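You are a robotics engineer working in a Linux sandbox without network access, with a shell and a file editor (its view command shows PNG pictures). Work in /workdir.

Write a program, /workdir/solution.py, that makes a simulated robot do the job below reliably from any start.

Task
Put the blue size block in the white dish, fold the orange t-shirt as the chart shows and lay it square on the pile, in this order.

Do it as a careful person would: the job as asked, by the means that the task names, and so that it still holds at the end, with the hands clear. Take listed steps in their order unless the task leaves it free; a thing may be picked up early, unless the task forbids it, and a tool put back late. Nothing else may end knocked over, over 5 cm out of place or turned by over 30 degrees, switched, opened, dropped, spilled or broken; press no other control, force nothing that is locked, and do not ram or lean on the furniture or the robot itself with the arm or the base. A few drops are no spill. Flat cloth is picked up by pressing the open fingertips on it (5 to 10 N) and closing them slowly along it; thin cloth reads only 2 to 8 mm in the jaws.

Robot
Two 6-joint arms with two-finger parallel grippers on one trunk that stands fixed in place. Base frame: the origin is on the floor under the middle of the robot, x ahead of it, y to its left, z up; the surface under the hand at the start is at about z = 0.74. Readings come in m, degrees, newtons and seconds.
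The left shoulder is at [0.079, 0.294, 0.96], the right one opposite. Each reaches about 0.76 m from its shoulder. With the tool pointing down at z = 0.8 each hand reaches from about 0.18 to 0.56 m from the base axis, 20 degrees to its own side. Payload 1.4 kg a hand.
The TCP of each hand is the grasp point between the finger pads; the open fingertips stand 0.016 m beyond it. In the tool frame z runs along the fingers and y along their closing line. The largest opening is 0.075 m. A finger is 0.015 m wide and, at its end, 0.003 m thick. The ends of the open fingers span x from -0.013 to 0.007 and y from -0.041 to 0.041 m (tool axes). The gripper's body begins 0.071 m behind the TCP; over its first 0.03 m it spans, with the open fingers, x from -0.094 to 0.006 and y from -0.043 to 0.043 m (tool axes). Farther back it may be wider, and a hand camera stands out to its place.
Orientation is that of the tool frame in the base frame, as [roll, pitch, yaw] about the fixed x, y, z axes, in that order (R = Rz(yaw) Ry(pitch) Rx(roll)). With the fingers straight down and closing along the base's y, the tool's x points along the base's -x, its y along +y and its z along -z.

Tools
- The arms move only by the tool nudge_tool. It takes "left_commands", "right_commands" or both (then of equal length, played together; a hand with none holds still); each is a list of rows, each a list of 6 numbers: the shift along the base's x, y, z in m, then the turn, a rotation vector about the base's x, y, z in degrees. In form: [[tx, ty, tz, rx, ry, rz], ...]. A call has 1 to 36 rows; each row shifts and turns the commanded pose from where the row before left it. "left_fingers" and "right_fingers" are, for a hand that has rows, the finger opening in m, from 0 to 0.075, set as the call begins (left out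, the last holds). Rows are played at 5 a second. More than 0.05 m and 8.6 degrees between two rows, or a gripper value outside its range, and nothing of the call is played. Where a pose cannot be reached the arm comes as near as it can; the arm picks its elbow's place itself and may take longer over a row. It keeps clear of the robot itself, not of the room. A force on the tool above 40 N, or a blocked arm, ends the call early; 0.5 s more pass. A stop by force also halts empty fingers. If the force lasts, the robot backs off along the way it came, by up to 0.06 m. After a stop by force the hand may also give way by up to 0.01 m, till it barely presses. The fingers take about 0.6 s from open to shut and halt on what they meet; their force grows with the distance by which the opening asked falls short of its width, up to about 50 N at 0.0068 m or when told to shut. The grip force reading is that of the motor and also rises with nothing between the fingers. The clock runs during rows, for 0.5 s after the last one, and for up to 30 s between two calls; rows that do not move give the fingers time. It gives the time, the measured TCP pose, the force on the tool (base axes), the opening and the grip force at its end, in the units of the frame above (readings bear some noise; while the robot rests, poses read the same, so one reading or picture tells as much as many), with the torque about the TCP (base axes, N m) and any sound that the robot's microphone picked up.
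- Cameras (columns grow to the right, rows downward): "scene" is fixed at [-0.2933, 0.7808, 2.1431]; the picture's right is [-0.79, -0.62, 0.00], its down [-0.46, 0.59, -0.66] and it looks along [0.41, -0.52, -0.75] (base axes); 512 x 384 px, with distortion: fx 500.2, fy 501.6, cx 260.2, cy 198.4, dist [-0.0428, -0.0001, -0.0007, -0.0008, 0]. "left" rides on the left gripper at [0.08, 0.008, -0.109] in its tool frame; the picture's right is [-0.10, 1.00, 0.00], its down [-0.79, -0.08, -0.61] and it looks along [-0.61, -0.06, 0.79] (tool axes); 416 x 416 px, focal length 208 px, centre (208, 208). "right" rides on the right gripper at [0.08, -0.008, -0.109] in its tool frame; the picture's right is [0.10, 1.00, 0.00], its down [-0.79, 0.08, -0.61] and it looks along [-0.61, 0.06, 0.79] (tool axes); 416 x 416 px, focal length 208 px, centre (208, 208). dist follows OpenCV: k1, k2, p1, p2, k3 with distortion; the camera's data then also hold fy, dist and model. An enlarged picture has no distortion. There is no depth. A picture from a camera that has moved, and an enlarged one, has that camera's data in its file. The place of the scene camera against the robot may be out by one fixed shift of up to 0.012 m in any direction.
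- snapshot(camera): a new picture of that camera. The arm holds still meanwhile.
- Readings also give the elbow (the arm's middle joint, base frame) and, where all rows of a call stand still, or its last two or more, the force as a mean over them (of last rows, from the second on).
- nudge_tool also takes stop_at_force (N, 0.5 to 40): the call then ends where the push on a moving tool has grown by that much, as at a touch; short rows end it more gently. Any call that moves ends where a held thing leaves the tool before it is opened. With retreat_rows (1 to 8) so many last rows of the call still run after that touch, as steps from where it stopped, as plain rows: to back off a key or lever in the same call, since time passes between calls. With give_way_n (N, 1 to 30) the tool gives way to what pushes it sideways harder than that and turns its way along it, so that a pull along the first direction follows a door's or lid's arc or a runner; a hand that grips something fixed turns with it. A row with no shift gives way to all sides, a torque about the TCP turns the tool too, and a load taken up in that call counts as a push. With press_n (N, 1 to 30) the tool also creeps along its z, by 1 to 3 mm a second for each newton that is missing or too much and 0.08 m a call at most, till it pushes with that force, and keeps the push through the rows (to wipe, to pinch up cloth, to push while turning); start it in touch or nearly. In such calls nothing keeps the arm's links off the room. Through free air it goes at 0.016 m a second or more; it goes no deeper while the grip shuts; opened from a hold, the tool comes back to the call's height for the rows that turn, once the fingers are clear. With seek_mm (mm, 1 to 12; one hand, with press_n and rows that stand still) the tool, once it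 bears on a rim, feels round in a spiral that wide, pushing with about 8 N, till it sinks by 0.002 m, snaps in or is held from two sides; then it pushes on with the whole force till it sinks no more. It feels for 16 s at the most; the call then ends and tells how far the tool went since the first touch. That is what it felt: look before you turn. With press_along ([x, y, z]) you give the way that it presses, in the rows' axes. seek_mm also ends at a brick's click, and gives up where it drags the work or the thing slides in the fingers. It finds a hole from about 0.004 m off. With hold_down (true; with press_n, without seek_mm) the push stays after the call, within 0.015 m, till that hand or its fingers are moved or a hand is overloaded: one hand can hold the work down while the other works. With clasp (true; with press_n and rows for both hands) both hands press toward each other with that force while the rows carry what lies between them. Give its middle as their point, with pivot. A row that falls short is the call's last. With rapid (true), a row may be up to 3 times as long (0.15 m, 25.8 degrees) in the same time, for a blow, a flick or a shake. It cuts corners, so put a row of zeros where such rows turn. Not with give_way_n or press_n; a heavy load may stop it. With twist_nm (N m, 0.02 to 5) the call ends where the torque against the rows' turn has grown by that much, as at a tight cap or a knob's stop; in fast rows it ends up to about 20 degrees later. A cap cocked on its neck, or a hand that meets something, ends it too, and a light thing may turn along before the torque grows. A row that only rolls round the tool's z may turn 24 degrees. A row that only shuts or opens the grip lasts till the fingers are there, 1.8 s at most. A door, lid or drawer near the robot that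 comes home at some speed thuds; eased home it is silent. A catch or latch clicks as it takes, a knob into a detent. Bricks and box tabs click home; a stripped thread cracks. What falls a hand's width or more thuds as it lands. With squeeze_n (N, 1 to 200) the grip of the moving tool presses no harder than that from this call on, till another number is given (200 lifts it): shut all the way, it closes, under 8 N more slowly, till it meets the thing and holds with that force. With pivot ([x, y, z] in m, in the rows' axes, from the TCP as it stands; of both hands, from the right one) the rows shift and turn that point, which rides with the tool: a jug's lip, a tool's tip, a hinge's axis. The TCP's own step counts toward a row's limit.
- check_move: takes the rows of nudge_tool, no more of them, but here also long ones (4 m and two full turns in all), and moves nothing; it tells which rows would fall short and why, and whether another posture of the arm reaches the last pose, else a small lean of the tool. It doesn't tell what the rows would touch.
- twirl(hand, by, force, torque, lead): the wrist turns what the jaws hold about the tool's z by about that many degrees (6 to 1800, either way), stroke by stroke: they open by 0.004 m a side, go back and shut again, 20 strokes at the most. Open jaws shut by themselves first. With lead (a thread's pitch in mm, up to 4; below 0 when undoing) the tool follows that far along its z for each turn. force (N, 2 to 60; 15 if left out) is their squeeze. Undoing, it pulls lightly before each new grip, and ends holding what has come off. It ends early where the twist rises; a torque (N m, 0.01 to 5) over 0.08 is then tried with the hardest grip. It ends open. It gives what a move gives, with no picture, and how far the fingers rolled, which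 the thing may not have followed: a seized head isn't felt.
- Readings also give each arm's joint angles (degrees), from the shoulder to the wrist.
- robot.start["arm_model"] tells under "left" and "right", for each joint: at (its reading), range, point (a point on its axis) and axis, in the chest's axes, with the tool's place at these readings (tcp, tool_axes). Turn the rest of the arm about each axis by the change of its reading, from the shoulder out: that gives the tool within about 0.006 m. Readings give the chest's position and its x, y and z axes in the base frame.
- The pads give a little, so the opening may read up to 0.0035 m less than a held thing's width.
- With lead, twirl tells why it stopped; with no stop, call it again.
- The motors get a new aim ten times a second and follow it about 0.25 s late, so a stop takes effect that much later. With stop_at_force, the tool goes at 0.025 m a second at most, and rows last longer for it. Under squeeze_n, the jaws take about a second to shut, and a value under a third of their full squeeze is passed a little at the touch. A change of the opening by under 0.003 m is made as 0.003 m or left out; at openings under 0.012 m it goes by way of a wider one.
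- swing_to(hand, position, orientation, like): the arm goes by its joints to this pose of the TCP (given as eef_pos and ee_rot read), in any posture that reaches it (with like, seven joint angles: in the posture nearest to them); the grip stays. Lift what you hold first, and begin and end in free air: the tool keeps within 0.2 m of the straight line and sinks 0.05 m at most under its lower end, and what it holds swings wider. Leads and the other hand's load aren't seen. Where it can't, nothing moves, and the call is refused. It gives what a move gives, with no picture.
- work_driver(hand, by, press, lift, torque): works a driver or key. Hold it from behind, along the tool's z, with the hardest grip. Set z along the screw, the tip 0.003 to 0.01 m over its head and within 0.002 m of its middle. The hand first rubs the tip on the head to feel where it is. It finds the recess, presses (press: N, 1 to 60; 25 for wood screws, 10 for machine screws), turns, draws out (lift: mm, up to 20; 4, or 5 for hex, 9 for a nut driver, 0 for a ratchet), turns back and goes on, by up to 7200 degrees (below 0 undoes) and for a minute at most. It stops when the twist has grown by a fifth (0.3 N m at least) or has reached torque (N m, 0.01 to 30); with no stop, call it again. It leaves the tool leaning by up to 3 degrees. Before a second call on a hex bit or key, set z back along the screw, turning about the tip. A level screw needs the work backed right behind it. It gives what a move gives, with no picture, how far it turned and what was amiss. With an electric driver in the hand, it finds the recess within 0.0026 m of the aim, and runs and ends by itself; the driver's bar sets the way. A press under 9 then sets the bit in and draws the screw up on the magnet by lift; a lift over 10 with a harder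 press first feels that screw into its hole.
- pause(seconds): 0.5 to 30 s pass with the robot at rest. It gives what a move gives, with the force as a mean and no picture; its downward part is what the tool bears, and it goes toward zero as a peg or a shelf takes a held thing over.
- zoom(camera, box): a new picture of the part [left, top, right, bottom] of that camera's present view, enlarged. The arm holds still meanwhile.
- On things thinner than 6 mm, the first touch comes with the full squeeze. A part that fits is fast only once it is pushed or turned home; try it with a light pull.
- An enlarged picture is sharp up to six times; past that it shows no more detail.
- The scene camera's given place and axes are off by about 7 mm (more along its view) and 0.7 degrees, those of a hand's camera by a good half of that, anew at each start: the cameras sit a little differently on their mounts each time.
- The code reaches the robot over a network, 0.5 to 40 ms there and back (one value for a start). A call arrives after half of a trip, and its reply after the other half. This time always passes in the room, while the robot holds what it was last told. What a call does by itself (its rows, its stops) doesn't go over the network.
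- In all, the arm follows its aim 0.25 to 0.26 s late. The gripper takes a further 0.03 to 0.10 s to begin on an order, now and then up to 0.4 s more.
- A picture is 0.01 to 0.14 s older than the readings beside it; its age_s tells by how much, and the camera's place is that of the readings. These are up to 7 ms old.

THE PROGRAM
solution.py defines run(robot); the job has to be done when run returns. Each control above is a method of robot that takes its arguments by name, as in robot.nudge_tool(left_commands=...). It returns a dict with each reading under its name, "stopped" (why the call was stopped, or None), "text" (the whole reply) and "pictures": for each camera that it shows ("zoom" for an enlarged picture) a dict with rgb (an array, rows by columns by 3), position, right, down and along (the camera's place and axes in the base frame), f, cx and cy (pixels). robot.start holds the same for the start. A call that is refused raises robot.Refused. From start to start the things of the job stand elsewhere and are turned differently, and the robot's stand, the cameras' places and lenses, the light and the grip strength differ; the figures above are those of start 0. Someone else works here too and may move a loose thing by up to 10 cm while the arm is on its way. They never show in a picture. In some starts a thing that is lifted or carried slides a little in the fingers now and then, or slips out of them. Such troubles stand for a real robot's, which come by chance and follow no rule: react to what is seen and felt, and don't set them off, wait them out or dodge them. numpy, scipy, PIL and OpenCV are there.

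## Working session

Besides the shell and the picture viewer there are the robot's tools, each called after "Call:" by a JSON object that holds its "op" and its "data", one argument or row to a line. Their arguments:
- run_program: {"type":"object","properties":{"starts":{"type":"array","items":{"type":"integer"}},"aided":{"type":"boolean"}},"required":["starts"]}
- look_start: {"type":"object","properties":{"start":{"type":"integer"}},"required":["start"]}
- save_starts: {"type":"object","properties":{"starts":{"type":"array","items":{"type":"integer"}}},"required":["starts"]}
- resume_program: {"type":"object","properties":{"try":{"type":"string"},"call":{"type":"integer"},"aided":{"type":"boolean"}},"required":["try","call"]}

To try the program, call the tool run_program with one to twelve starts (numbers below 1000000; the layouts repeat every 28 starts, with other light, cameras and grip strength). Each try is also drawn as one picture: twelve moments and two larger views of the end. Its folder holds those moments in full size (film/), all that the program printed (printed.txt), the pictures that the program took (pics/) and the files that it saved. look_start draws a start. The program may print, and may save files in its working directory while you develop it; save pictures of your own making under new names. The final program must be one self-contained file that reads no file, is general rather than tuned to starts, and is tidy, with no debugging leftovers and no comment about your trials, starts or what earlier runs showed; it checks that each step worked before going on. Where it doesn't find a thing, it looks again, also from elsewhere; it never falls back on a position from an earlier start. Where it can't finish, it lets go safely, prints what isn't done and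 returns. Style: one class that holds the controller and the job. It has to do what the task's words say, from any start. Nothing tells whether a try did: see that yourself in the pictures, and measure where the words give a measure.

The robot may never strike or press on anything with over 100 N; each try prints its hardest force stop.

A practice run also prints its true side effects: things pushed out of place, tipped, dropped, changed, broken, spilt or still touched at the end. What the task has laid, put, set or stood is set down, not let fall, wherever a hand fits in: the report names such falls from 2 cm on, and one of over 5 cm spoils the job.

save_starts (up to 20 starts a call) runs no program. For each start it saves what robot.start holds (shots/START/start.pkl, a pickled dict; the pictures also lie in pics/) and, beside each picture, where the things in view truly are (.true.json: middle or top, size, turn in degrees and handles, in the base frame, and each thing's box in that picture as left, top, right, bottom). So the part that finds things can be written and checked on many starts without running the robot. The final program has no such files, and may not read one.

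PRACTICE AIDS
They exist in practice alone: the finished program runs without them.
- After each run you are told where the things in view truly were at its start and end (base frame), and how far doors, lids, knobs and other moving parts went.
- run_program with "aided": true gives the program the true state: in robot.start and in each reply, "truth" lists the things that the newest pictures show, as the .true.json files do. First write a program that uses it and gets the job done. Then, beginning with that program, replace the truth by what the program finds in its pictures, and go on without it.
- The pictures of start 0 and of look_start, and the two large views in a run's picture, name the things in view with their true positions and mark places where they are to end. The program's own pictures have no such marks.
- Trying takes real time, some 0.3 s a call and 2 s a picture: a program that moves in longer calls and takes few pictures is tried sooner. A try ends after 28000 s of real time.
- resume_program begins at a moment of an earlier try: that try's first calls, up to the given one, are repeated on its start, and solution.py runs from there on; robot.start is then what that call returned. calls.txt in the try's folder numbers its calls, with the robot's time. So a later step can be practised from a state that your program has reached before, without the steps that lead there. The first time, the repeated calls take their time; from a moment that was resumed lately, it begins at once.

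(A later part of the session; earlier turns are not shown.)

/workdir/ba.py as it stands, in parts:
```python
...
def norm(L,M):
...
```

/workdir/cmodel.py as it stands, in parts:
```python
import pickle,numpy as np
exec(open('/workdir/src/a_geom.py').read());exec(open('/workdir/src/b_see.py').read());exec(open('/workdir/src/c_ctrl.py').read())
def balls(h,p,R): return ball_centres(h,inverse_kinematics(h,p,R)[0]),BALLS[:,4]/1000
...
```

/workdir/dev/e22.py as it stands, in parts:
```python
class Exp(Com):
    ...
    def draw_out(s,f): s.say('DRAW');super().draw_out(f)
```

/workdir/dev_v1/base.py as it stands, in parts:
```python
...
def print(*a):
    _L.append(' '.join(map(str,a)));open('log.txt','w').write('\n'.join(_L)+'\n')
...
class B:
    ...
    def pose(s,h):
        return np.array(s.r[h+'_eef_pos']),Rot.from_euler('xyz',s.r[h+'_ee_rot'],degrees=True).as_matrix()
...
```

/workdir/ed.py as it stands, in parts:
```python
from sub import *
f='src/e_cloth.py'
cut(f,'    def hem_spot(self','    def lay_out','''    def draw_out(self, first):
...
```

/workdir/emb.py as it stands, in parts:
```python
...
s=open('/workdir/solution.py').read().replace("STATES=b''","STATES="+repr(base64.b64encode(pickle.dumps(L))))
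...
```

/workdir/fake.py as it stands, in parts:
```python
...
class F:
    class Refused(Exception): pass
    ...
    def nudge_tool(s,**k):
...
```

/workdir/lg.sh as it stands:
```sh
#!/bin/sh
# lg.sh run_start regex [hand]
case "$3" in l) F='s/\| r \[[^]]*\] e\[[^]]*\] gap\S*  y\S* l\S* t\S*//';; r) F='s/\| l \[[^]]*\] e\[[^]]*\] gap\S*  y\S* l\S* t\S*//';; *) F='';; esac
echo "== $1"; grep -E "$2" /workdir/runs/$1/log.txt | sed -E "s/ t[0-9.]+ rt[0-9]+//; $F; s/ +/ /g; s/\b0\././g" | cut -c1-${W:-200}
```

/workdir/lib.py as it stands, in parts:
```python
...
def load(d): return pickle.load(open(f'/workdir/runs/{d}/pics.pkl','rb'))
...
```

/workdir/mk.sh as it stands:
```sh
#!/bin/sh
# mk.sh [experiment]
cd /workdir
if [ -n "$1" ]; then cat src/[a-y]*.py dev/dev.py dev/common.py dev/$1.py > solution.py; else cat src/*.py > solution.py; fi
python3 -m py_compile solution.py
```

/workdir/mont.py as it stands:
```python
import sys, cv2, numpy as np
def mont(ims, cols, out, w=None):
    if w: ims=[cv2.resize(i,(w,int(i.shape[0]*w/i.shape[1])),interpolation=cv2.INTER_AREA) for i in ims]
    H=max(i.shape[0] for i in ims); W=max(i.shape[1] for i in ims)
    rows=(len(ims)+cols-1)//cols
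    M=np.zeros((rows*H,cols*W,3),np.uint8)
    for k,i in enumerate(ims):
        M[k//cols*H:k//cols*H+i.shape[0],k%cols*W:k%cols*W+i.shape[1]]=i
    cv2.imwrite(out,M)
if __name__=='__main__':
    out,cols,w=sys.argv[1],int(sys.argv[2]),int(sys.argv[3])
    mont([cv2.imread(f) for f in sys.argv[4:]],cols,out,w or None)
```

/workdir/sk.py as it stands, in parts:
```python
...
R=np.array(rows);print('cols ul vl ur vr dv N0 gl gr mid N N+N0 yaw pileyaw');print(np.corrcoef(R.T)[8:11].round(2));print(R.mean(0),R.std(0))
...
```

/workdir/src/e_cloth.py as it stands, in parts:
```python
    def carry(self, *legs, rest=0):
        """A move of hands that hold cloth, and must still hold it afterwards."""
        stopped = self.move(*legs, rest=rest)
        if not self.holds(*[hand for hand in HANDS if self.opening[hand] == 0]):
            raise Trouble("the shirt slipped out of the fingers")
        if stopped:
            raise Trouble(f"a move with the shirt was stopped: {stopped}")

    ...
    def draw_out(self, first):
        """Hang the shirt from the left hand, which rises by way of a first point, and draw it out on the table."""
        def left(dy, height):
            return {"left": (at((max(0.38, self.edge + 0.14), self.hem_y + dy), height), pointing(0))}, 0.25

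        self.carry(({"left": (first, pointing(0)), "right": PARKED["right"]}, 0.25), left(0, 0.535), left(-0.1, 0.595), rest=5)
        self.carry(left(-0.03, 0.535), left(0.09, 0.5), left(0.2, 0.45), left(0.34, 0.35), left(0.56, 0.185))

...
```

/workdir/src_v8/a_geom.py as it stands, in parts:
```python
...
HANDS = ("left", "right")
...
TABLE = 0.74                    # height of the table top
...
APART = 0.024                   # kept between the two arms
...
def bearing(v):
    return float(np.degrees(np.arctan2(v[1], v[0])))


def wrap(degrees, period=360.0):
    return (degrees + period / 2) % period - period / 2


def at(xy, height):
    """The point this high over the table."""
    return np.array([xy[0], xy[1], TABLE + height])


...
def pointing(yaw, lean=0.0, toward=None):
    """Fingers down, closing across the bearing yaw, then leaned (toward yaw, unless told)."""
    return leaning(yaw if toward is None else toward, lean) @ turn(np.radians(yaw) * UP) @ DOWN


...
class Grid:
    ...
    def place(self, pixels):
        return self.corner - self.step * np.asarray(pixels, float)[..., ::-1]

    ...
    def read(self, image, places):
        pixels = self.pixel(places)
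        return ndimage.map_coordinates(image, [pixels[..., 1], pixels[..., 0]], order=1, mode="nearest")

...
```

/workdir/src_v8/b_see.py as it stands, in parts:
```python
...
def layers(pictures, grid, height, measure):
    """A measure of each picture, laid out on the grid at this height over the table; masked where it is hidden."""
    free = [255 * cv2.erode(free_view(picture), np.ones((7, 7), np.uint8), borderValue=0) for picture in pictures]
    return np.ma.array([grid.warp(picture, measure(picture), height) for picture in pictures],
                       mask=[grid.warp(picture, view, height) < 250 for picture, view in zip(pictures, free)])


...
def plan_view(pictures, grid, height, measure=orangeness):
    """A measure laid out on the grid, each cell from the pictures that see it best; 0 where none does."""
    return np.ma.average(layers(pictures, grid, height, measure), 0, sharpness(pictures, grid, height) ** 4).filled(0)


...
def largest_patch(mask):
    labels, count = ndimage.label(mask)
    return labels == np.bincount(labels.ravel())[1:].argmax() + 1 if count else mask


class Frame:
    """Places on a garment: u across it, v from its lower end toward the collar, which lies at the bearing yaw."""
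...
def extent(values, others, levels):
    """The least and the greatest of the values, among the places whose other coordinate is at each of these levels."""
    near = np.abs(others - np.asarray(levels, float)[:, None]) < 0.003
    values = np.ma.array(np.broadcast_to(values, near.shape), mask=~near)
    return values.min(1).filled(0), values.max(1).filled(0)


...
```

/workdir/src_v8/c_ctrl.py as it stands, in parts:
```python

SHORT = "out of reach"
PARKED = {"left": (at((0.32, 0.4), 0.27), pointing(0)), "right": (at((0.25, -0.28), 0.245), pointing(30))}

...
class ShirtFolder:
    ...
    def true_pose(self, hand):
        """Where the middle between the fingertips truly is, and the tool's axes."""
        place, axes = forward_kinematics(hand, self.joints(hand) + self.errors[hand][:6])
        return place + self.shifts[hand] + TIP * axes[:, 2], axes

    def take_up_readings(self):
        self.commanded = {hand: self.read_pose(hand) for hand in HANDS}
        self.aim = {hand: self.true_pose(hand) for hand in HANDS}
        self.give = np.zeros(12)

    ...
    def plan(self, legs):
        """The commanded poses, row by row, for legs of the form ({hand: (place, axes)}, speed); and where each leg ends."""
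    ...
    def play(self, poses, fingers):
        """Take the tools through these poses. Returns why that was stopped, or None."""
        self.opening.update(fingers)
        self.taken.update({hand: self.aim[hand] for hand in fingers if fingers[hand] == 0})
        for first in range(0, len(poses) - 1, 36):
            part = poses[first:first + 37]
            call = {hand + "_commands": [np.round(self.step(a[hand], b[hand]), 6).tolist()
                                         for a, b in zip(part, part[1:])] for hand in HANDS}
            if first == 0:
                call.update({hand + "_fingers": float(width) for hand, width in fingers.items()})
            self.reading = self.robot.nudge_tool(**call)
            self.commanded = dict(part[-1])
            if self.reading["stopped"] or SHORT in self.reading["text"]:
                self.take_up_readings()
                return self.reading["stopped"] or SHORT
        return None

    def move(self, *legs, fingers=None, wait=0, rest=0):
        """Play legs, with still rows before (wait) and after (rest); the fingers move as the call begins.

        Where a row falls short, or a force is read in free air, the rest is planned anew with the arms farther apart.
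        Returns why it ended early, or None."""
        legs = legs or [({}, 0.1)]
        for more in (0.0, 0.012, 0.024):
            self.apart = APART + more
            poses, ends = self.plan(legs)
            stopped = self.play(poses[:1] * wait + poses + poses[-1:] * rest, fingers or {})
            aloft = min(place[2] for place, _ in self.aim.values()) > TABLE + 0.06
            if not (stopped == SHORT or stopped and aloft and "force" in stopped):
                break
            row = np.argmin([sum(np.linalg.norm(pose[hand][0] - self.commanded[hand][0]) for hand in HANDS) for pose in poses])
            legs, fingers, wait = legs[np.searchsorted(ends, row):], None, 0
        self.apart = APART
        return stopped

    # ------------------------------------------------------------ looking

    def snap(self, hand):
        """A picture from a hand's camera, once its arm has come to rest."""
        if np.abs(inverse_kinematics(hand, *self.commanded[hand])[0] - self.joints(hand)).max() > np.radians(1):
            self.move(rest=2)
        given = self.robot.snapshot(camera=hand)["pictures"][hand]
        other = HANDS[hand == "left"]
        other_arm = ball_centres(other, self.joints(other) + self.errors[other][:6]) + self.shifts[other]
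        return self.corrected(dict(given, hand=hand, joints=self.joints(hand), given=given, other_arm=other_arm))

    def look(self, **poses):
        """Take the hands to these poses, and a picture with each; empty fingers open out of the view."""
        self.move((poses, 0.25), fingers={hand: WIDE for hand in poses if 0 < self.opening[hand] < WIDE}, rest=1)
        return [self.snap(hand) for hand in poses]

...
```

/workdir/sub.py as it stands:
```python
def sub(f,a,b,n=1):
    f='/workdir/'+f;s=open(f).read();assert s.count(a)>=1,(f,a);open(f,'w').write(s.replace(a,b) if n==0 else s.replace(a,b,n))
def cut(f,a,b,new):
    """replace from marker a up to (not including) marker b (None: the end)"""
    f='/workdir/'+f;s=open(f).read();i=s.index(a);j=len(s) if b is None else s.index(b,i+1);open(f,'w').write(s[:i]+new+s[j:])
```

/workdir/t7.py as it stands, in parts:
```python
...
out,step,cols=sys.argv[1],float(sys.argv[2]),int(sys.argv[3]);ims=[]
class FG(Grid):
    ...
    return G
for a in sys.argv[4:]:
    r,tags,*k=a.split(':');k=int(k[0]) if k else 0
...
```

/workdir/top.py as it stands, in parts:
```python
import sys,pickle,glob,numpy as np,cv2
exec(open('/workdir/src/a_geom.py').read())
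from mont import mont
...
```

```bash
cd /workdir; python3 sk.py 044 | head -12; python3 t11.py v/a.png 0.0013 6 044_start158:strip 044_start141:strip 044_start143:strip 044_start149:strip 044_start147:strip 044_start157:strip; python3 t11.py v/b.png 0.001 6 044_start158:packet 044_start141:packet 044_start143:packet 044_start149:packet 044_start147:packet 044_start157:packet; python3 - <<'E'
import cv2,numpy as np
a,b=cv2.imread('/workdir/v/a.png'),cv2.imread('/workdir/v/b.png');print(a.shape,b.shape)
w=2100;R=lambda x:cv2.resize(x,(w,x.shape[0]*w//x.shape[1]),interpolation=cv2.INTER_AREA);cv2.imwrite('/workdir/v/a.png',np.r_[R(a),R(b)])
E
W=200 ./lg.sh 044_start158 "TIPS|LANDS|END|COLLAR|packet \|"
```

```text
044_140    82.8   15.4  -85.1   17.8   -2.4   23.2    7.3    5.9   -4.6   -5.6   17.6  -10.1    5.7
044_141    87.5   10.9  -90.0   26.5  -15.6    8.0    5.2    6.8    2.2   11.9   19.9   -4.1   17.6
044_143    83.8   13.3  -80.4   25.4  -12.1   28.7    6.7    6.7   -0.8   -5.3   23.3   -0.7   15.2
044_145    88.8   19.0  -83.2   13.3    5.7   27.7    6.9    6.7    0.8   -7.0   20.7   -2.0   -3.4
044_147    84.2   19.6  -80.4   18.4    1.1   19.6    7.4    7.0   -5.5   -4.9   14.7   -3.7    0.7
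044_149    74.8    6.1  -78.6   31.7  -25.6   25.0    4.3    6.5    2.9   12.9   37.9    2.0    0.9
044_151    90.0   14.6  -88.7   30.4  -15.9   17.0    6.6    6.6   -5.7    4.9   22.0   -2.0   29.7
044_153    84.1   17.7  -79.8   15.2    2.4   23.1    8.6    6.4   -6.6   -9.5   13.6   -8.4    9.2
044_155    80.3   16.7  -79.5   15.6    1.1   18.7    7.0    6.9    1.7    2.3   21.1   -4.8   10.7
044_157    80.9   13.6  -70.6   20.7   -7.0   25.6    6.4    6.6   -4.0    1.5   27.1   -4.7  -15.5
044_158    83.0    6.2  -89.5   17.6  -11.4   12.3    6.6    6.3    8.7   38.9   51.2   -5.4  -16.8
cols ul vl ur vr dv N0 gl gr mid N N+N0 yaw pileyaw
(231, 2628, 3) (300, 2100, 3)
== 044_start158
TIPS flat [.512 .118] 86.8 [-.17 -.005] [-.242 .34 ]
LANDS [-.034 .009] [-.001 .332]
TIPS one [.401 .129] 86.5 [ .171 -.003] [.238 .38 ]
LANDS [.045 .022] [.069 .373]
END [.397 .127] 83.7 .477 [ .054 -.074]
COLLAR [.225 .22 ] truth .216
#158 packet | l [.233 .209 1.029] e[ 1 -3 -1] gap74.5 y-1 l9 t-4 | r [ .25 -.282 .987] e[ 0 -2 2] gap74.9 y30 l-1 t-0 
#160 packet | l [.419 .262 1.03 ] e[-2 -1 1] gap74.5 y-0 l12 t-2 | r [ .25 -.281 .987] e[ 0 -1 2] gap74.9 y30 l-0 t-0 
#162 packet | l [.322 .404 1.028] e[ 0 2 -1] gap74.5 y-0 l8 t2 | r [ .25 -.281 .987] e[ 0 -1 2] gap74.9 y30 l-0 t-0 
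#167 packet | l [.464 .111 .745] e[-2 -1 12] gap55.6 y-20 l-2 t8 | r [ .25 -.281 .987] e[ 0 -1 2] gap74.9 y30 l-0 t-0 
#168 packet | l [.464 .115 .748] e[-3 3 12] gap6.6 y-21 l-2 t9 | r [ .25 -.281 .987] e[ 0 -1 2] gap74.9 y30 l-0 t-0 
#169 packet | l [.464 .113 .76 ] e[-2 1 4] gap6.6 y-25 l16 t-38 | r [ .25 -.281 .987] e[ 0 -1 2] gap74.9 y30 l-0 t-0 
#172 packet | l [.463 .113 .759] e[-2 0 3] gap6.6 y-25 l17 t-39 | r [.296 .143 .75 ] e[ 1 4 17] gap56.0 y-3 l2 t10 
#173 packet | l [.463 .113 .759] e[-2 0 3] gap6.6 y-25 l17 t-39 | r [.298 .151 .755] e[ 2 11 15] gap6.3 y-3 l2 t12 
END [.382 .114] 84.6 .251 [ .085 -.091]
#174 packet | l [.462 .103 1.027] e[-5 -2 -3] gap6.6 y-20 l19 t-23 | r [.292 .122 1.03 ] e[ 0 -1 0] gap6.3 y-4 l2 t21 
#175 packet | l [ .639 -.04 1.029] e[-9 -6 -1] gap6.6 y40 l28 t-54 | r [ .592 -.195 1.023] e[-5 7 -7] gap5.9 y55 l36 t-9 
#176 packet | l [.411 .028 .807] e[ 7 -11 5] gap6.6 y33 l-0 t-3 | r [ .359 -.128 .807] e[5 0 4] gap5.9 y63 l26 t-0 
#177 packet | l [.398 .038 .811] e[-2 -3 -4] gap29.4 y33 l-1 t0 | r [ .348 -.131 .815] e[-2 -3 0] gap30.1 y63 l25 t0 
#178 packet | l [.361 .051 .9 ] e[-2 -1 -5] gap29.4 y33 l-1 t0 | r [ .312 -.121 .904] e[ 1 -5 -1] gap30.1 y63 l25 t-0 
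```

View /workdir/v/a.png

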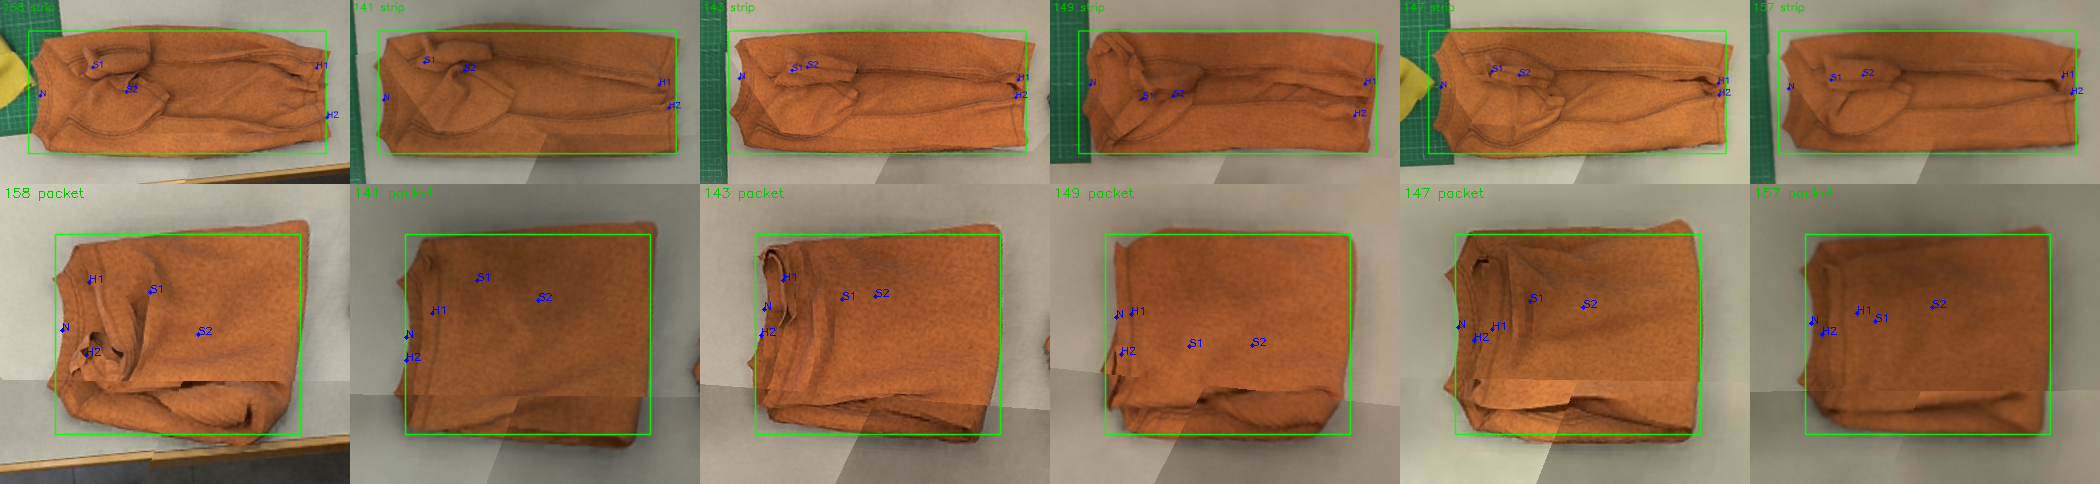

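```bash
cd /workdir && cat sk.py; cat lib.py | head -50; sed -n 1,14p t7.py
```

```text
from lib import *
rows=[]
for d in sorted(sum((glob.glob(f'runs/{r}_start*') for r in sys.argv[1:]),[])):
    A=load(d[5:]);ST=pickle.load(open(d+'/states.pkl','rb'))
    if not [p for p in A if p['tag']=='done']: continue
    ns=[n for n in sorted(ST) if ST[n]['state']['tag']=='packet' and all(v==0 for v in ST[n]['state']['opening'].values())]
    st=ST[ns[0]]['state'];F=Frame(*st['shirt'][1:]);t=ST[ns[0]]['truth']['orange t-shirt']
    g={h:F.uv(st['taken'][h][0]) for h in HANDS};N0=F.uv(t['neck'])
    T=ST[max(ST)]['truth'];p=T['pile'];Pf=Frame(p['centre'][:2],wrap(p['yaw']+90,180));e=T['orange t-shirt'];pe=Frame(*st['pile'][1:])
    mid,N=pe.uv(e['centre']),pe.uv(e['neck']);c=pe.uv(np.array(e['corners']))
    o=np.argsort(c[:,1]);lo,hi=c[o[:2]],c[o[2:]]
    L=[l for l in open(d+'/log.txt') if l.startswith('PINCH packet')];gl=[float(l.split('] ')[1].split()[1]) for l in L if '] l' in l][-1];gr=[float(l.split('] ')[1].split()[1]) for l in L if '] r' in l][-1]
    r=[*g['left']*1000,*g['right']*1000,(g['left'][1]-g['right'][1])*1000,N0[0]*1000,gl,gr,mid[0]*1000,N[0]*1000,(N[0]+N0[0])*1000,F.yaw-90,pe.yaw];rows.append(r)
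    print(d[5:].replace('start','').ljust(8),' '.join(f'{v:6.1f}' for v in r))
R=np.array(rows);print('cols ul vl ur vr dv N0 gl gr mid N N+N0 yaw pileyaw');print(np.corrcoef(R.T)[8:11].round(2));print(R.mean(0),R.std(0))
np.save('sk.npy',R)
"""offline helpers: load survey pictures with calibrated poses"""
import sys,pickle,glob,numpy as np,cv2,json,os
for f in sorted(glob.glob('/workdir/src/[a-c]*.py')): exec(open(f).read())
from mont import mont
np.set_printoptions(precision=3,suppress=True,linewidth=200)
def load(d): return pickle.load(open(f'/workdir/runs/{d}/pics.pkl','rb'))
def mosaic(P,grid,h=0.004):
    acc=np.zeros(grid.shape+(3,));best=np.zeros(grid.shape)
    for p in P:
        if p['hand'] in('scene','zoom'): continue
        free=grid.warp(p,cv2.erode(free_view(p),np.ones((5,5),np.uint8),borderValue=0)*255,h)>250
        d=np.linalg.norm(np.concatenate([grid.places,np.full(grid.shape+(1,),TABLE)],-1)-p['position'],axis=-1)
        w=free*(p['position'][2]-TABLE)/d**3
        im=grid.warp(p,p['rgb'],h);m=w>best;acc[m]=im[m];best[m]=w[m]
    return np.ascontiguousarray(acc.astype(np.uint8)[...,::-1])
def survey(d):
    A=load(d);P=[p for p in A if p['tag']=='survey' and p['hand'] in HANDS]
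    later=[p for p in A if p['tag']!='survey'];E=later[0]['errors']
    c=ShirtFolder.__new__(ShirtFolder);c.errors=E
    return [c.corrected(p) for p in P],P[-1]['truth']
def poly(im,g,pts,col=(0,255,0),closed=True): cv2.polylines(im,[np.round(g.pixel(np.array(pts))*16).astype(np.int32)],closed,col,1,cv2.LINE_AA,4)
def dot(im,g,p,col=(255,0,0),name=''):
    u=tuple(g.pixel(np.array(p)).round().astype(int).tolist());cv2.circle(im,u,2,col,-1)
    if name: cv2.putText(im,name,u,0,0.35,col,1)
def label(im,t): cv2.putText(im,t,(3,13),0,0.45,(0,200,0),1)
SURVEYS=sorted(os.path.basename(d) for d in glob.glob('/workdir/runs/024_*')+glob.glob('/workdir/runs/008_*')+glob.glob('/workdir/runs/006_*') if os.path.isdir(d))
"""t7.py out step cols run:tag[:k] ... views in the frame self.shirt of that moment, with the ideal outline; k-th group of pictures"""
from lib import *
out,step,cols=sys.argv[1],float(sys.argv[2]),int(sys.argv[3]);ims=[]
class FG(Grid):
    def __init__(s,F,u,v,step):
        s.F=F;s.c=np.array([u[1],v[1]]);s.step=step;s.shape=(round((u[1]-u[0])/step),round((v[1]-v[0])/step))
        s.places=F.place(s.c-step*np.moveaxis(np.indices(s.shape),0,-1))
    def pixel(s,p): return ((s.c-s.F.uv(p))/s.step)[...,::-1]
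def groups(P):
    G=[]
    for p in P:
        if G and p['call']-G[-1][-1]['call']<=3 and len(G[-1])<3: G[-1].append(p)
        else: G.append([p])
    return G
```

```bash
cd /workdir && cat > sk2.py <<'E'
from lib import *
exec(open('t7.py').read().split('ims=[]')[1].split('for a in')[0])
rows=[];names=[]
for d in sorted(sum((glob.glob(f'runs/{r}_start*') for r in sys.argv[1:]),[])):
    A=load(d[5:]);ST=pickle.load(open(d+'/states.pkl','rb'))
    D=[p for p in A if p['tag']=='done' and p['hand']=='right'][-3:]
    if not D: continue
    ns=[n for n in sorted(ST) if ST[n]['state']['tag']=='packet' and all(v==0 for v in ST[n]['state']['opening'].values())]
    st=ST[ns[0]]['state'];F=Frame(*st['shirt'][1:]);t=ST[ns[0]]['truth']['orange t-shirt']
    g={h:F.uv(st['taken'][h][0]) for h in HANDS};N0=F.uv(t['neck']);m0=F.uv(t['centre'])
    T=ST[max(ST)]['truth'];e=T['orange t-shirt'];pe=Frame(*st['pile'][1:])
    mid,N=pe.uv(e['centre']),pe.uv(e['neck'])
    L=[l for l in open(d+'/log.txt') if l.startswith('PINCH packet')];gl=[float(l.split('] ')[1].split()[1]) for l in L if '] l' in l][-1];gr=[float(l.split('] ')[1].split()[1]) for l in L if '] r' in l][-1]
    G=FG(pe,(-.15,.15),(-.16,.17),0.001);o=plan_view(D[:1]+D[2:],G,0.066)
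    uv=pe.uv(G.places);inner=(np.abs(uv)<[0.075,0.095]).all(-1);b=plan_view(D[:1]+D[2:],G,0.066,brightness)
    w=inner&(o<0.4)&(b>np.median(b[inner]));w=largest_patch(ndimage.binary_closing(w,iterations=4))&w;q=uv[w];c=q.mean(0)
    low=q[q[:,1]<c[1]+0.1];ev=np.linalg.eigh(np.cov(q.T))[1][:,1];ang=wrap(bearing(ev),180)
    sil=largest_patch(layers(D,G,0.055,orangeness).min(0).filled(0)>0.5);u,v=uv[ndimage.binary_fill_holes(sil)].T
    l,r=extent(u,v,[-0.085,-0.04,0.04,0.085]);vv=extent(v,u,[-0.07,0,0.07])
    rows.append([*g['left']*1000,*g['right']*1000,(g['left'][1]-g['right'][1])*1000,N0[0]*1000,gl,gr,mid[0]*1000,N[0]*1000,c[0]*1000,ang,*l*1000,*r*1000,*vv[0]*1000,pe.yaw,F.yaw-90,pe.origin[0]*1000]);names.append(d[5:].replace('start',''))
    print(names[-1].ljust(8),' '.join(f'{v:4.0f}' for v in rows[-1]))
R=np.array(rows);cols='ul vl ur vr dv N0 gl gr mid N bar ang l0 l1 l2 l3 r0 r1 r2 r3 e0 e1 e2 pyaw yaw px'.split()
print(' '*8,' '.join(f'{v:>4}' for v in cols));print('mean    ',' '.join(f'{v:4.0f}' for v in R.mean(0)));print('std     ',' '.join(f'{v:4.1f}' for v in R.std(0)))
C=np.corrcoef(R.T)
for k in 'mid N bar ang'.split(): print(k.ljust(8),' '.join(f'{v*100:4.0f}' for v in C[cols.index(k)]))
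pickle.dump((R,cols,names),open('sk2.pkl','wb'))
E
python3 sk2.py 034 039 044
```

```text
034_101    85   15  -82   18   -2   16    7    7    6   10   -0   -4 -104 -100 -101  -95  108  112  123  126 -113 -117 -112  -17   -6  363
034_84     88   12  -86   22  -10   18    4    6    5   14   11   -0  -98  -97  -97  -96  109  110  107  108 -112 -119 -114    6   -6  317
034_85     85   15  -79   16   -1   23    7    6  -11  -20   -6    8 -106 -106 -109 -110   99   96   93   89 -115 -120 -111   17   -3  317
034_86     79   15  -71   15    0   20    7    6   -1    5   -6   -2 -105 -100  -95  -89   98   97   98   96 -121 -129 -129   -7   -4  452
034_87     83   15  -79   20   -5   27    7    6   -7   -4   -4    1 -103 -104 -102 -100   93   95  101  104 -116 -120 -119   15   -1  350
034_88     76   13  -72   18   -5   30    6    7    1    6   -8   -3  -95  -96  -97  -92   94   96  104  107 -122 -131 -128   13   -4  320
034_89     79   16  -74   23   -7   31    6    6   -6  -16  -17    2 -102 -100 -100  -96   99   93   92   88 -116 -121 -114   -4   -2  309
034_90     78   15  -72   19   -4   38    6    6  -12  -25  -28   -1 -102 -100 -100  -98   85   91   91   78 -120 -119 -116   -2   -7  387
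034_92     83   13  -77   23  -10   38    7    6    7    4    1   -2 -105  -99  -96  -86  111  111  113  114 -110 -120 -122  -10   -5  347
034_95     88   11  -82   27  -17   41    6    6   -5  -10  -10    2 -108 -109 -116 -117  103  101  103  103 -121 -121 -115   31    0  375
034_97     89   12  -88   28  -16    6    5    7    7   22   17   -3 -100 -102 -106 -107  113  110  111  114 -112 -120 -110   10   -2  305
039_102    84   19  -90   12    7   21    6    6    0  -15   -4   10 -102  -66  -99 -105  109  107  106  106 -116 -117 -113  -16  -17  456
039_112    85   11  -85   31  -21   33    6    7    4    8    8    2  -99  -99 -109 -106  109  107  107  107 -114 -120 -114    6   -4  316
039_118    77   19  -78   17    2    9    8    7   -4    4   -6   -1 -103 -103 -102 -100  101   95   95   95 -114 -121 -116   -2  -10  389
039_119    83   15  -83   20   -5   11    7    6   -8    1   -2   -1 -105 -105 -111 -108   96   97  105  107 -117 -121 -115   -0   -4  378
039_121    81   13  -79   21   -8   36    8    6   -4   -5  -10   -1 -103 -103 -105  -98  104  102  106  103 -127 -132 -127    1    0  399
039_122    78   15  -72   14    2   15    7    6   -9  -12   -8    0  -99 -100 -106 -107   98   97   98   99 -113 -116 -113  -13   -1  365
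039_124    84   14  -83   18   -4   13    7    7   -4    8    0   -2 -107 -105 -103  -99  108  100  106  105 -111 -119 -114   -4   -5  306
039_126    83   19  -81   19   -0   11    6    6   -5    8    1   -1 -105 -105 -106  -98  106  103  107  107 -126 -131 -125   13   -2  347
039_127    79   18  -76   17    1   11    7    7    7   26    8   -9  -99  -96  -97  -91  111  114  112  102 -136 -147 -147   12   -5  376
039_128    80   16  -68   12    4   28    8    8  -11  -13  -10    1 -108 -103 -104 -100   88   90   92   94 -117 -125 -114    8   -4  359
039_129    84   13  -75   22   -9   36    7    7   -5    3  -10   -4 -104 -102 -114 -112   98   94   93   92 -120 -123 -118  -16   -7  361
039_131    79   17  -83   17    0    8    6    7   -2   -6    5    6 -102 -104 -108 -105  108  106   98   97 -113 -120 -112   11   -8  398
044_140    83   15  -85   18   -2   23    7    6   -5   -6    2    6  -99 -104 -106 -102  106   99   99  102 -115 -118 -113    6  -10  315
044_141    88   11  -90   26  -16    8    5    7    2   12   16    4  -95  -98 -109  -94  121  114  114  112 -126 -131 -120   18   -4  319
044_143    84   13  -80   25  -12   29    7    7   -1   -5    1    6  -97  -90  -93  -87  108   99  101  104 -120 -124 -114   15   -1  354
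044_145    89   19  -83   13    6   28    7    7    1   -7    6    3 -101  -95 -100 -101  119  111  109  108 -114 -119 -115   -3   -2  311
044_147    84   20  -80   18    1   20    7    7   -6   -5   -4   -0 -101 -101 -107 -106  107  101  100  100 -123 -124 -117    1   -4  381
044_149    75    6  -79   32  -26   25    4    6    3   13    9    2  -99 -103 -102  -96  101  101  108  107 -111 -119 -114    1    2  395
044_151    90   15  -89   30  -16   17    7    7   -6    5   -3    5 -116 -115 -114 -109  108  106  107  103 -130 -124 -115   30   -2  377
044_153    84   18  -80   15    2   23    9    6   -7   -9   -4    1  -99  -95  -97  -92  103   96   99   97 -112 -120 -113    9   -8  305
044_155    80   17  -80   16    1   19    7    7    2    2   11    5 -101  -97 -101  -99  107  106  108  112 -114 -119 -113   11   -5  377
044_157    81   14  -71   21   -7   26    6    7   -4    2   -5    0 -104  -99 -100  -98   96   93   94   92 -118 -121 -114  -15   -5  364
044_158    83    6  -89   18  -11   12    7    6    9   39   17   -5 -104  -98  -95  -85  115  113  109  108 -114 -122 -113  -17   -5  455
           ul   vl   ur   vr   dv   N0   gl   gr  mid    N  bar  ang   l0   l1   l2   l3   r0   r1   r2   r3   e0   e1   e2 pyaw  yaw   px
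mean       83   15  -80   20   -6   22    7    7   -2    1   -1    1 -102 -100 -103 -100  104  102  103  103 -118 -123 -117    3   -4  360
std       3.8  3.2  5.8  5.3  7.7  9.7  0.9  0.5  5.5 13.0  9.6  4.0  4.1  7.4  5.8  7.6  7.9  7.1  7.4  8.9  5.9  6.0  7.0 12.6  3.5 42.0
mid        16  -38  -41   26  -34  -23  -46   14  100   78   76  -31   35   30   40   47   69   82   77   72   10  -17  -21  -15   -3    6
N          12  -46  -35   29  -39  -49  -36   18   78  100   75  -57   12   -9   18   38   52   62   63   58  -10  -36  -30   -8   10   11
bar        35  -34  -64   23  -30  -57  -45    9   76   75  100   -3   31    9    9   21   78   78   67   70   16   -7    4   11    5  -10
ang        19   16  -32    1    6    8  -11  -29  -31  -57   -3  100   -3   21  -22  -33    8  -11  -24  -13   21   45   55   30  -18   -6
```

```bash
cd /workdir && python3 st.py v/a.png $(for s in 140 141 143 145 147 149 151 153 155 157 158; do echo 044_start$s:done; done) $(for s in 118 119 121 124 128; do echo 039_start$s:done; done); python3 - <<'E'
import pickle,numpy as np
R,cols,names=pickle.load(open('/workdir/sk2.pkl','rb'));c=lambda k:R[:,cols.index(k)]
for y in('N','mid','bar'):
  for xs in (['dv'],['dv','N0'],['dv','N0','gl'],['vl','vr','N0'],['vl','vr','N0','ur','ul']):
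    X=np.c_[np.ones(len(R)),np.array([c(k) for k in xs]).T];b=np.linalg.lstsq(X,c(y),rcond=None)[0];print(y,xs,b.round(2),round(np.sqrt(((c(y)-X@b)**2).sum()/(len(R)-len(b))),1))
E
```

```text
N ['dv'] [-2.72 -0.66] 12.3
N ['dv', 'N0'] [13.77 -0.86 -0.8 ] 9.7
N ['dv', 'N0', 'gl'] [ 8.19 -0.92 -0.82  0.84] 9.9
N ['vl', 'vr', 'N0'] [46.2  -2.13  0.17 -0.81] 9.2
N ['vl', 'vr', 'N0', 'ur', 'ul'] [37.79 -2.21  0.14 -0.84  0.17  0.3 ] 9.5
mid ['dv'] [-3.26 -0.24] 5.4
mid ['dv', 'N0'] [ 0.44 -0.28 -0.18] 5.2
mid ['dv', 'N0', 'gl'] [13.3  -0.13 -0.13 -1.95] 5.1
mid ['vl', 'vr', 'N0'] [10.98 -0.7   0.06 -0.18] 5.1
mid ['vl', 'vr', 'N0', 'ur', 'ul'] [-4.86 -0.64 -0.03 -0.09 -0.34 -0.15] 5.1
bar ['dv'] [-3.05 -0.36] 9.4
bar ['dv', 'N0'] [10.21 -0.52 -0.64] 7.1
bar ['dv', 'N0', 'gl'] [23.56 -0.37 -0.59 -2.02] 7.1
bar ['vl', 'vr', 'N0'] [26.65 -1.17  0.17 -0.64] 7.0
bar ['vl', 'vr', 'N0', 'ur', 'ul'] [-33.25  -1.2   -0.12  -0.48  -0.53   0.24] 6.3
```

View /workdir/v/a.png

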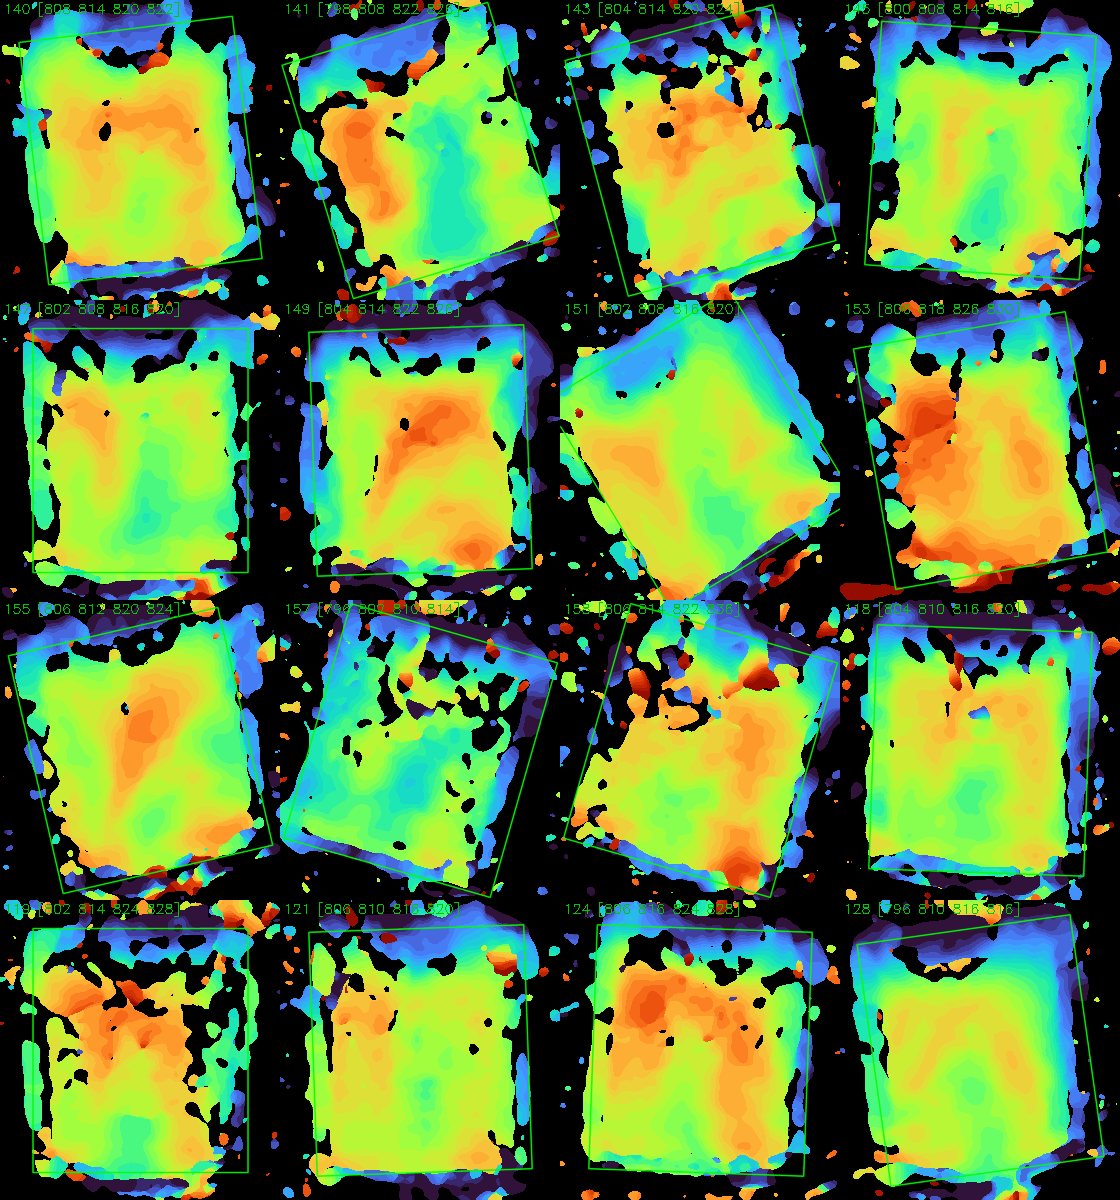

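```bash
cd /workdir && python3 - <<'E'
from sub import *
f='src/c_ctrl.py'
sub(f,'SHORT = "out of reach"\n','SHORT, BROKEN_OFF = "out of reach", "the call was broken off"\n')
cut(f,"            self.reading = self.robot.nudge_tool(**call)","    # ------------------------------------------------------------ looking",'''            try:
                self.reading = self.robot.nudge_tool(**call)
                stopped = self.reading["stopped"] or (SHORT if SHORT in self.reading["text"] else None)
            except self.robot.Refused:
                self.reading, stopped = self.robot.pause(seconds=0.5), BROKEN_OFF
            if stopped:
                self.take_up_readings()
                return stopped
            self.commanded = dict(part[-1])
        return None

    def aloft(self, hand):
        return self.aim[hand][0][2] > TABLE + 0.06

    def anchor(self):
        """Command the tools in free air to where they are read to be, so that the next rows count from there."""
        for hand in filter(self.aloft, HANDS):
            with suppress(self.robot.Refused):
                self.robot.swing_to(hand=hand, position=self.reading[hand + "_eef_pos"],
                                    orientation=self.reading[hand + "_ee_rot"], like=self.reading[hand + "_joint angles"])

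    def move(self, *legs, fingers=None, wait=0, rest=0):
        """Play legs, with still rows before (wait) and after (rest); the fingers move as the call begins.

        Where a row falls short, the call is broken off or a force is read though nothing is to be touched, the rest is
        planned anew, slower and with the arms farther apart. Returns why it ended early, or None."""
        legs = legs or [({}, 0.1)]
        landing = [hand for hand, (place, _) in legs[-1][0].items() if place[2] < TABLE + 0.012]
        for more in (0.0, 0.012, 0.024):
            self.apart = APART + more
            poses, ends = self.plan(legs)
            stopped = self.play(poses[:1] * wait + poses + poses[-1:] * rest, fingers or {})
            if stopped == BROKEN_OFF or stopped and "force" in stopped and all(map(self.aloft, landing)):
                self.anchor()
            elif stopped != SHORT:
                break
            row = np.argmin([sum(np.linalg.norm(pose[hand][0] - self.commanded[hand][0]) for hand in HANDS) for pose in poses])
            legs, wait = [(goals, 0.7 * speed) for goals, speed in legs[np.searchsorted(ends, row):]], 0
        self.apart = APART
        return stopped

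''')
sub('src/a_geom.py','import cv2\n','from contextlib import suppress\n\nimport cv2\n')
sub('src/e_cloth.py','''        self.carry(({"left": (first, pointing(0)), "right": PARKED["right"]}, 0.25), left(0, 0.535), left(-0.1, 0.595), rest=5)
''','''        self.carry(({"left": (first, pointing(0)), "right": PARKED["right"]}, 0.15))
        self.carry(left(0, 0.535), left(-0.1, 0.595), rest=5)
''')
E
grep -n "self.taken" src/*.py; sed -n '/def play/,/def aloft/p' src/c_ctrl.py; grep -h "STOP" runs/0[34]*/log.txt | sed -E 's/row [0-9]+/row N/' | cut -d' ' -f3- | sort | uniq -c; grep -h -o "stopped in row.*" runs/0[1-4]*/log.txt | sed -E 's/row [0-9]+/row N/; s/[0-9.]+ N/X N/' | cut -c1-230 | sort | uniq -c | sort -rn | head
```

```text
src/c_ctrl.py:21:        self.taken = {}                 # where each hand last shut
src/c_ctrl.py:159:        self.taken.update({hand: self.aim[hand] for hand in fingers if fingers[hand] == 0})
src/e_cloth.py:287:        held = {hand: self.taken[hand] for hand in HANDS if self.opening[hand] == 0}
    def play(self, poses, fingers):
        """Take the tools through these poses. Returns why that was stopped, or None."""
        self.opening.update(fingers)
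        self.taken.update({hand: self.aim[hand] for hand in fingers if fingers[hand] == 0})
        for first in range(0, len(poses) - 1, 36):
            part = poses[first:first + 37]
            call = {hand + "_commands": [np.round(self.step(a[hand], b[hand]), 6).tolist()
                                         for a, b in zip(part, part[1:])] for hand in HANDS}
            if first == 0:
                call.update({hand + "_fingers": float(width) for hand, width in fingers.items()})
            try:
                self.reading = self.robot.nudge_tool(**call)
                stopped = self.reading["stopped"] or (SHORT if SHORT in self.reading["text"] else None)
            except self.robot.Refused:
                self.reading, stopped = self.robot.pause(seconds=0.5), BROKEN_OFF
            if stopped:
                self.take_up_readings()
                return stopped
            self.commanded = dict(part[-1])
        return None

    def aloft(self, hand):
      8 out of reach
      1 stopped in row N (left hand): the force on the tool passed its limit at 40 N (the readings are from after the
      3 stopped in row N (left hand): the force on the tool passed its limit at 40 N (the readings are from after the 
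      9 stopped in row N (right hand): the force on the tool passed its limit at X N (the readings are from after the stop); the commanded pose is now the measured one
      6 stopped in row N (right hand): the force on the tool passed its limit at X N (the readings are from after the stop); the commanded pose is now the measured one stopped in row 2 (right hand): the force on the tool passed its limit 
      6 stopped in row N (left hand): the force on the tool passed its limit at X N (the readings are from after the stop); the commanded pose is now the measured one
      4 stopped in row N (left hand): the force on the tool passed its limit at X N (the readings are from after the 
      3 stopped in row N (right hand): the force on the tool passed its limit at X N (the readings are from after the stop); the commanded pose is now the measured one stopped in row 1 (right hand): the force on the tool passed its limit 
      2 stopped in row N (right hand): the force on the tool passed its limit at X N (the readings are from after the stop); the commanded pose is now the measured one stopped in row 3 (right hand): the force on the tool passed its limit 
      1 stopped in row N (right hand): the held thing left the tool; the commanded pose is now the measured one stopped in row 5 (right hand): the held thing left the tool; the commanded pose is now the measured one
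      1 stopped in row N (right hand): the force on the tool passed its limit at X N (the readings are from after the stop); the commanded pose is now the measured one stopped in row 17 (right hand): the force on the tool passed its limit
      1 stopped in row N (right hand): the force on the tool passed its limit at X N (the readings are from after the stop); the commanded pose is now the measured one stopped in row 14 (right hand): the force on the tool passed its limit
      1 stopped in row N (right hand): the force on the tool passed its limit at X N (the readings are from after the stop) (hand on the other arm); the commanded pose is now the measured one stopped in row 9 (right hand): the force on th
```

```bash
cd /workdir && python3 - <<'E'
from sub import *
f='src/c_ctrl.py'
cut(f,"            except self.robot.Refused:\n                self.reading, stopped","    def move(self",'''            except self.robot.Refused:
                self.anchor()
                stopped = BROKEN_OFF
            if stopped:
                self.take_up_readings()
                return stopped
            self.commanded = dict(part[-1])
        return None

    def aloft(self, hand):
        return self.true_pose(hand)[0][2] > TABLE + 0.06

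    def anchor(self):
        """Command the tools in free air to where they are read to be, so that the next rows count from there."""
        self.reading = self.robot.pause(seconds=0.5)
        for hand in filter(self.aloft, HANDS):
            self.robot.swing_to(hand=hand, position=self.reading[hand + "_eef_pos"],
                                orientation=self.reading[hand + "_ee_rot"], like=self.reading[hand + "_joint angles"])

''')
sub(f,'''            if stopped == BROKEN_OFF or stopped and "force" in stopped and all(map(self.aloft, landing)):
                self.anchor()
            elif stopped != SHORT:
                break
''','''            if not (stopped in (SHORT, BROKEN_OFF) or stopped and "force" in stopped and all(map(self.aloft, landing))):
                break
''')
sub(f,'''            self.robot.swing_to(hand=hand, position=self.reading[hand + "_eef_pos"],
                                orientation=self.reading[hand + "_ee_rot"], like=self.reading[hand + "_joint angles"])
''','''            with suppress(self.robot.Refused):
                self.robot.swing_to(hand=hand, position=self.reading[hand + "_eef_pos"],
                                    orientation=self.reading[hand + "_ee_rot"], like=self.reading[hand + "_joint angles"])
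''')
E
cat > dev/e25.py <<'E'

class Exp(Com):
    def play(s,poses,fingers):
        r=super().play(poses,fingers)
        if r: print('STOP',r[:80])
        return r
    def go(s):
        s.tag='shake';real=s.robot.nudge_tool;count=[0]
        def nudge(**kw):
            r=real(**kw)
            if r['left_eef_pos'][2]>1.3 and not count[0]:
                count[0]=1;raise s.robot.Refused('broke')
            return r
        s.robot.nudge_tool=nudge
        s.draw_out(at(s.aim["left"][0], 0.135))
        for l in s.lines: print(l[:110])
E
./mk.sh e25 && python3 emb.py 044_start144:50
```

```text
(no output)
```

Call:
{"op": "resume_program", "data": {
  "try": "044_start144",
  "call": 50,
  "aided": true
}}

```text
start 144: the program ran to its end; ended at 97 s after 7 calls; force stops 0; side effects: club tee is still touched; picture: runs/047_start144/film.png
truly, at the start (base frame, m): blue size block middle [0.293, -0.258, 0.791], turned -72.0 degrees; white dish top [0.56, -0.222, 0.744], turned -91.0 degrees; orange t-shirt middle [0.365, 0.081, 0.762], its own corners (two of the hem, then the upper outer ends) [[0.321, 0.098, 0.746], [0.341, 0.097, 0.741], [0.378, 0.002, 0.741], [0.332, 0.226, 0.743]], the middle of its top edge [0.454, 0.095, 0.742], 21% lying open; folded orange t-shirt middle [0.327, -0.253, 0.771], turned -77.0 degrees; folded orange t-shirt middle [0.338, -0.24, 0.75], turned -79.0 degrees; white dish middle [0.56, -0.222, 0.751], turned -91.0 degrees; folding chart middle [0.733, -0.221, 0.873], turned -93.0 degrees
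truly, at the end (base frame, m): blue size block middle [0.558, -0.22, 0.754], turned -90.0 degrees; white dish top [0.56, -0.222, 0.744], turned -91.0 degrees; orange t-shirt middle [0.389, 0.36, 0.781], its own corners (two of the hem, then the upper outer ends) [[0.418, 0.297, 0.745], [0.276, 0.142, 0.745], [0.448, 0.198, 0.741], [0.367, 0.581, 0.913]], the middle of its top edge [0.386, 0.443, 0.744], 37% lying open; yellow cloth middle [0.378, 0.619, 0.757], its own corners [[0.458, 0.697, 0.743], [0.441, 0.656, 0.743], [0.286, 0.563, 0.743], [0.302, 0.702, 0.743]], 35% lying open; folded orange t-shirt middle [0.327, -0.253, 0.771], turned -77.0 degrees; folded orange t-shirt middle [0.338, -0.24, 0.75], turned -79.0 degrees; white dish middle [0.56, -0.222, 0.751], turned -91.0 degrees
STOP the call was broken off
#51 t78.7 rt37 shake | l [0.323 0.194 0.872] e[-3 -2 -3] gap2.9  y-1 l-0 t-0 | r [ 0.251 -0.279  0.985] e[1 1 
STOP shake the call was broken off
#56 t91.4 rt179 shake | l [ 0.381 -0.08   1.325] e[  1  -1 -10] gap2.9  y16 l47 t-73 | r [ 0.252 -0.279  0.985
#57 t97.3 rt223 shake | l [0.379 0.577 0.923] e[-1 -3 -2] gap2.6  y0 l-0 t-1 | r [ 0.252 -0.279  0.985] e[0 0
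```

```bash
cd /workdir; cp -r src src_v9; ./mk.sh e22 && python3 dry.py 7 18 5 2>&1 | cut -c1-160 | tail; ./mk.sh; wc solution.py; awk 'length>130' solution.py | wc -l; grep -n "print\|open(" solution.py; python3 - <<'E'
import ast,re
src=open('/workdir/solution.py').read();t=ast.parse(src)
names=[n.name for n in ast.walk(t) if isinstance(n,(ast.FunctionDef,ast.ClassDef))]+[x.id for n in t.body if isinstance(n,ast.Assign) for y in n.targets for x in ast.walk(y) if isinstance(x,ast.Name)]
print([n for n in names if len(re.findall(r'\b'+n+r'\b',src))<2])
E
ls runs/044_start140/pics | tail -n 8; cat runs/044_start140/pics/$(ls runs/044_start140/pics | grep right.json | tail -n 1); sed -n '/^def lies_on/,+3p;/^class Frame/,+1p' solution.py >/dev/null; grep -n -B3 -A1 "^def \|^class " solution.py | grep -A4 -B1 "mean_over(image\|^.*def run\|class Trouble" | head -40
```

```text
7 14 240 edge 0.17 hem 0.02
18 14 242 edge 0.27 hem 0.132
#28 t58.0 shake | l [0.41  0.692 0.925]  y-2 l12 t13 | r [ 0.25  -0.28   0.985]  y30 l-0 t0  CL n24 295/125/5/251
5 14 240 edge 0.157 hem 0.042
 1307  7855 67522 solution.py
2
1271:        """The shirt must show its print on top of the pile, and not hang over."""
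1302:            print(f"Not done: {', '.join(undone)} ({trouble}).")
[]
213_right.json
213_right.png
214_scene.json
214_scene.png
215_scene.json
215_scene.png
216_zoom.json
216_zoom.png
{"position": [0.167, -0.1568, 1.1469], "right": [-0.3287, 0.9439, 0.0304], "down": [0.6769, 0.2131, 0.7046], "along": [0.6585, 0.2522, -0.709], "f": 207.7, "cx": 208.0, "cy": 208.0, "age_s": 0.05}381-
382:def mean_over(image, grid, outline):
383-    """For each cell, the image's mean over an outline that is given from that cell."""
--
386-    return cv2.filter2D(image.astype(np.float32), -1, kernel / kernel.sum(), borderType=cv2.BORDER_CONSTANT)
387-
--
564-
565:class Trouble(Exception):
566-    """A step did not work."""
567-
568-
569:class ShirtFolder:
--
1305-
1306:def run(robot):
1307-    ShirtFolder(robot).work()
```

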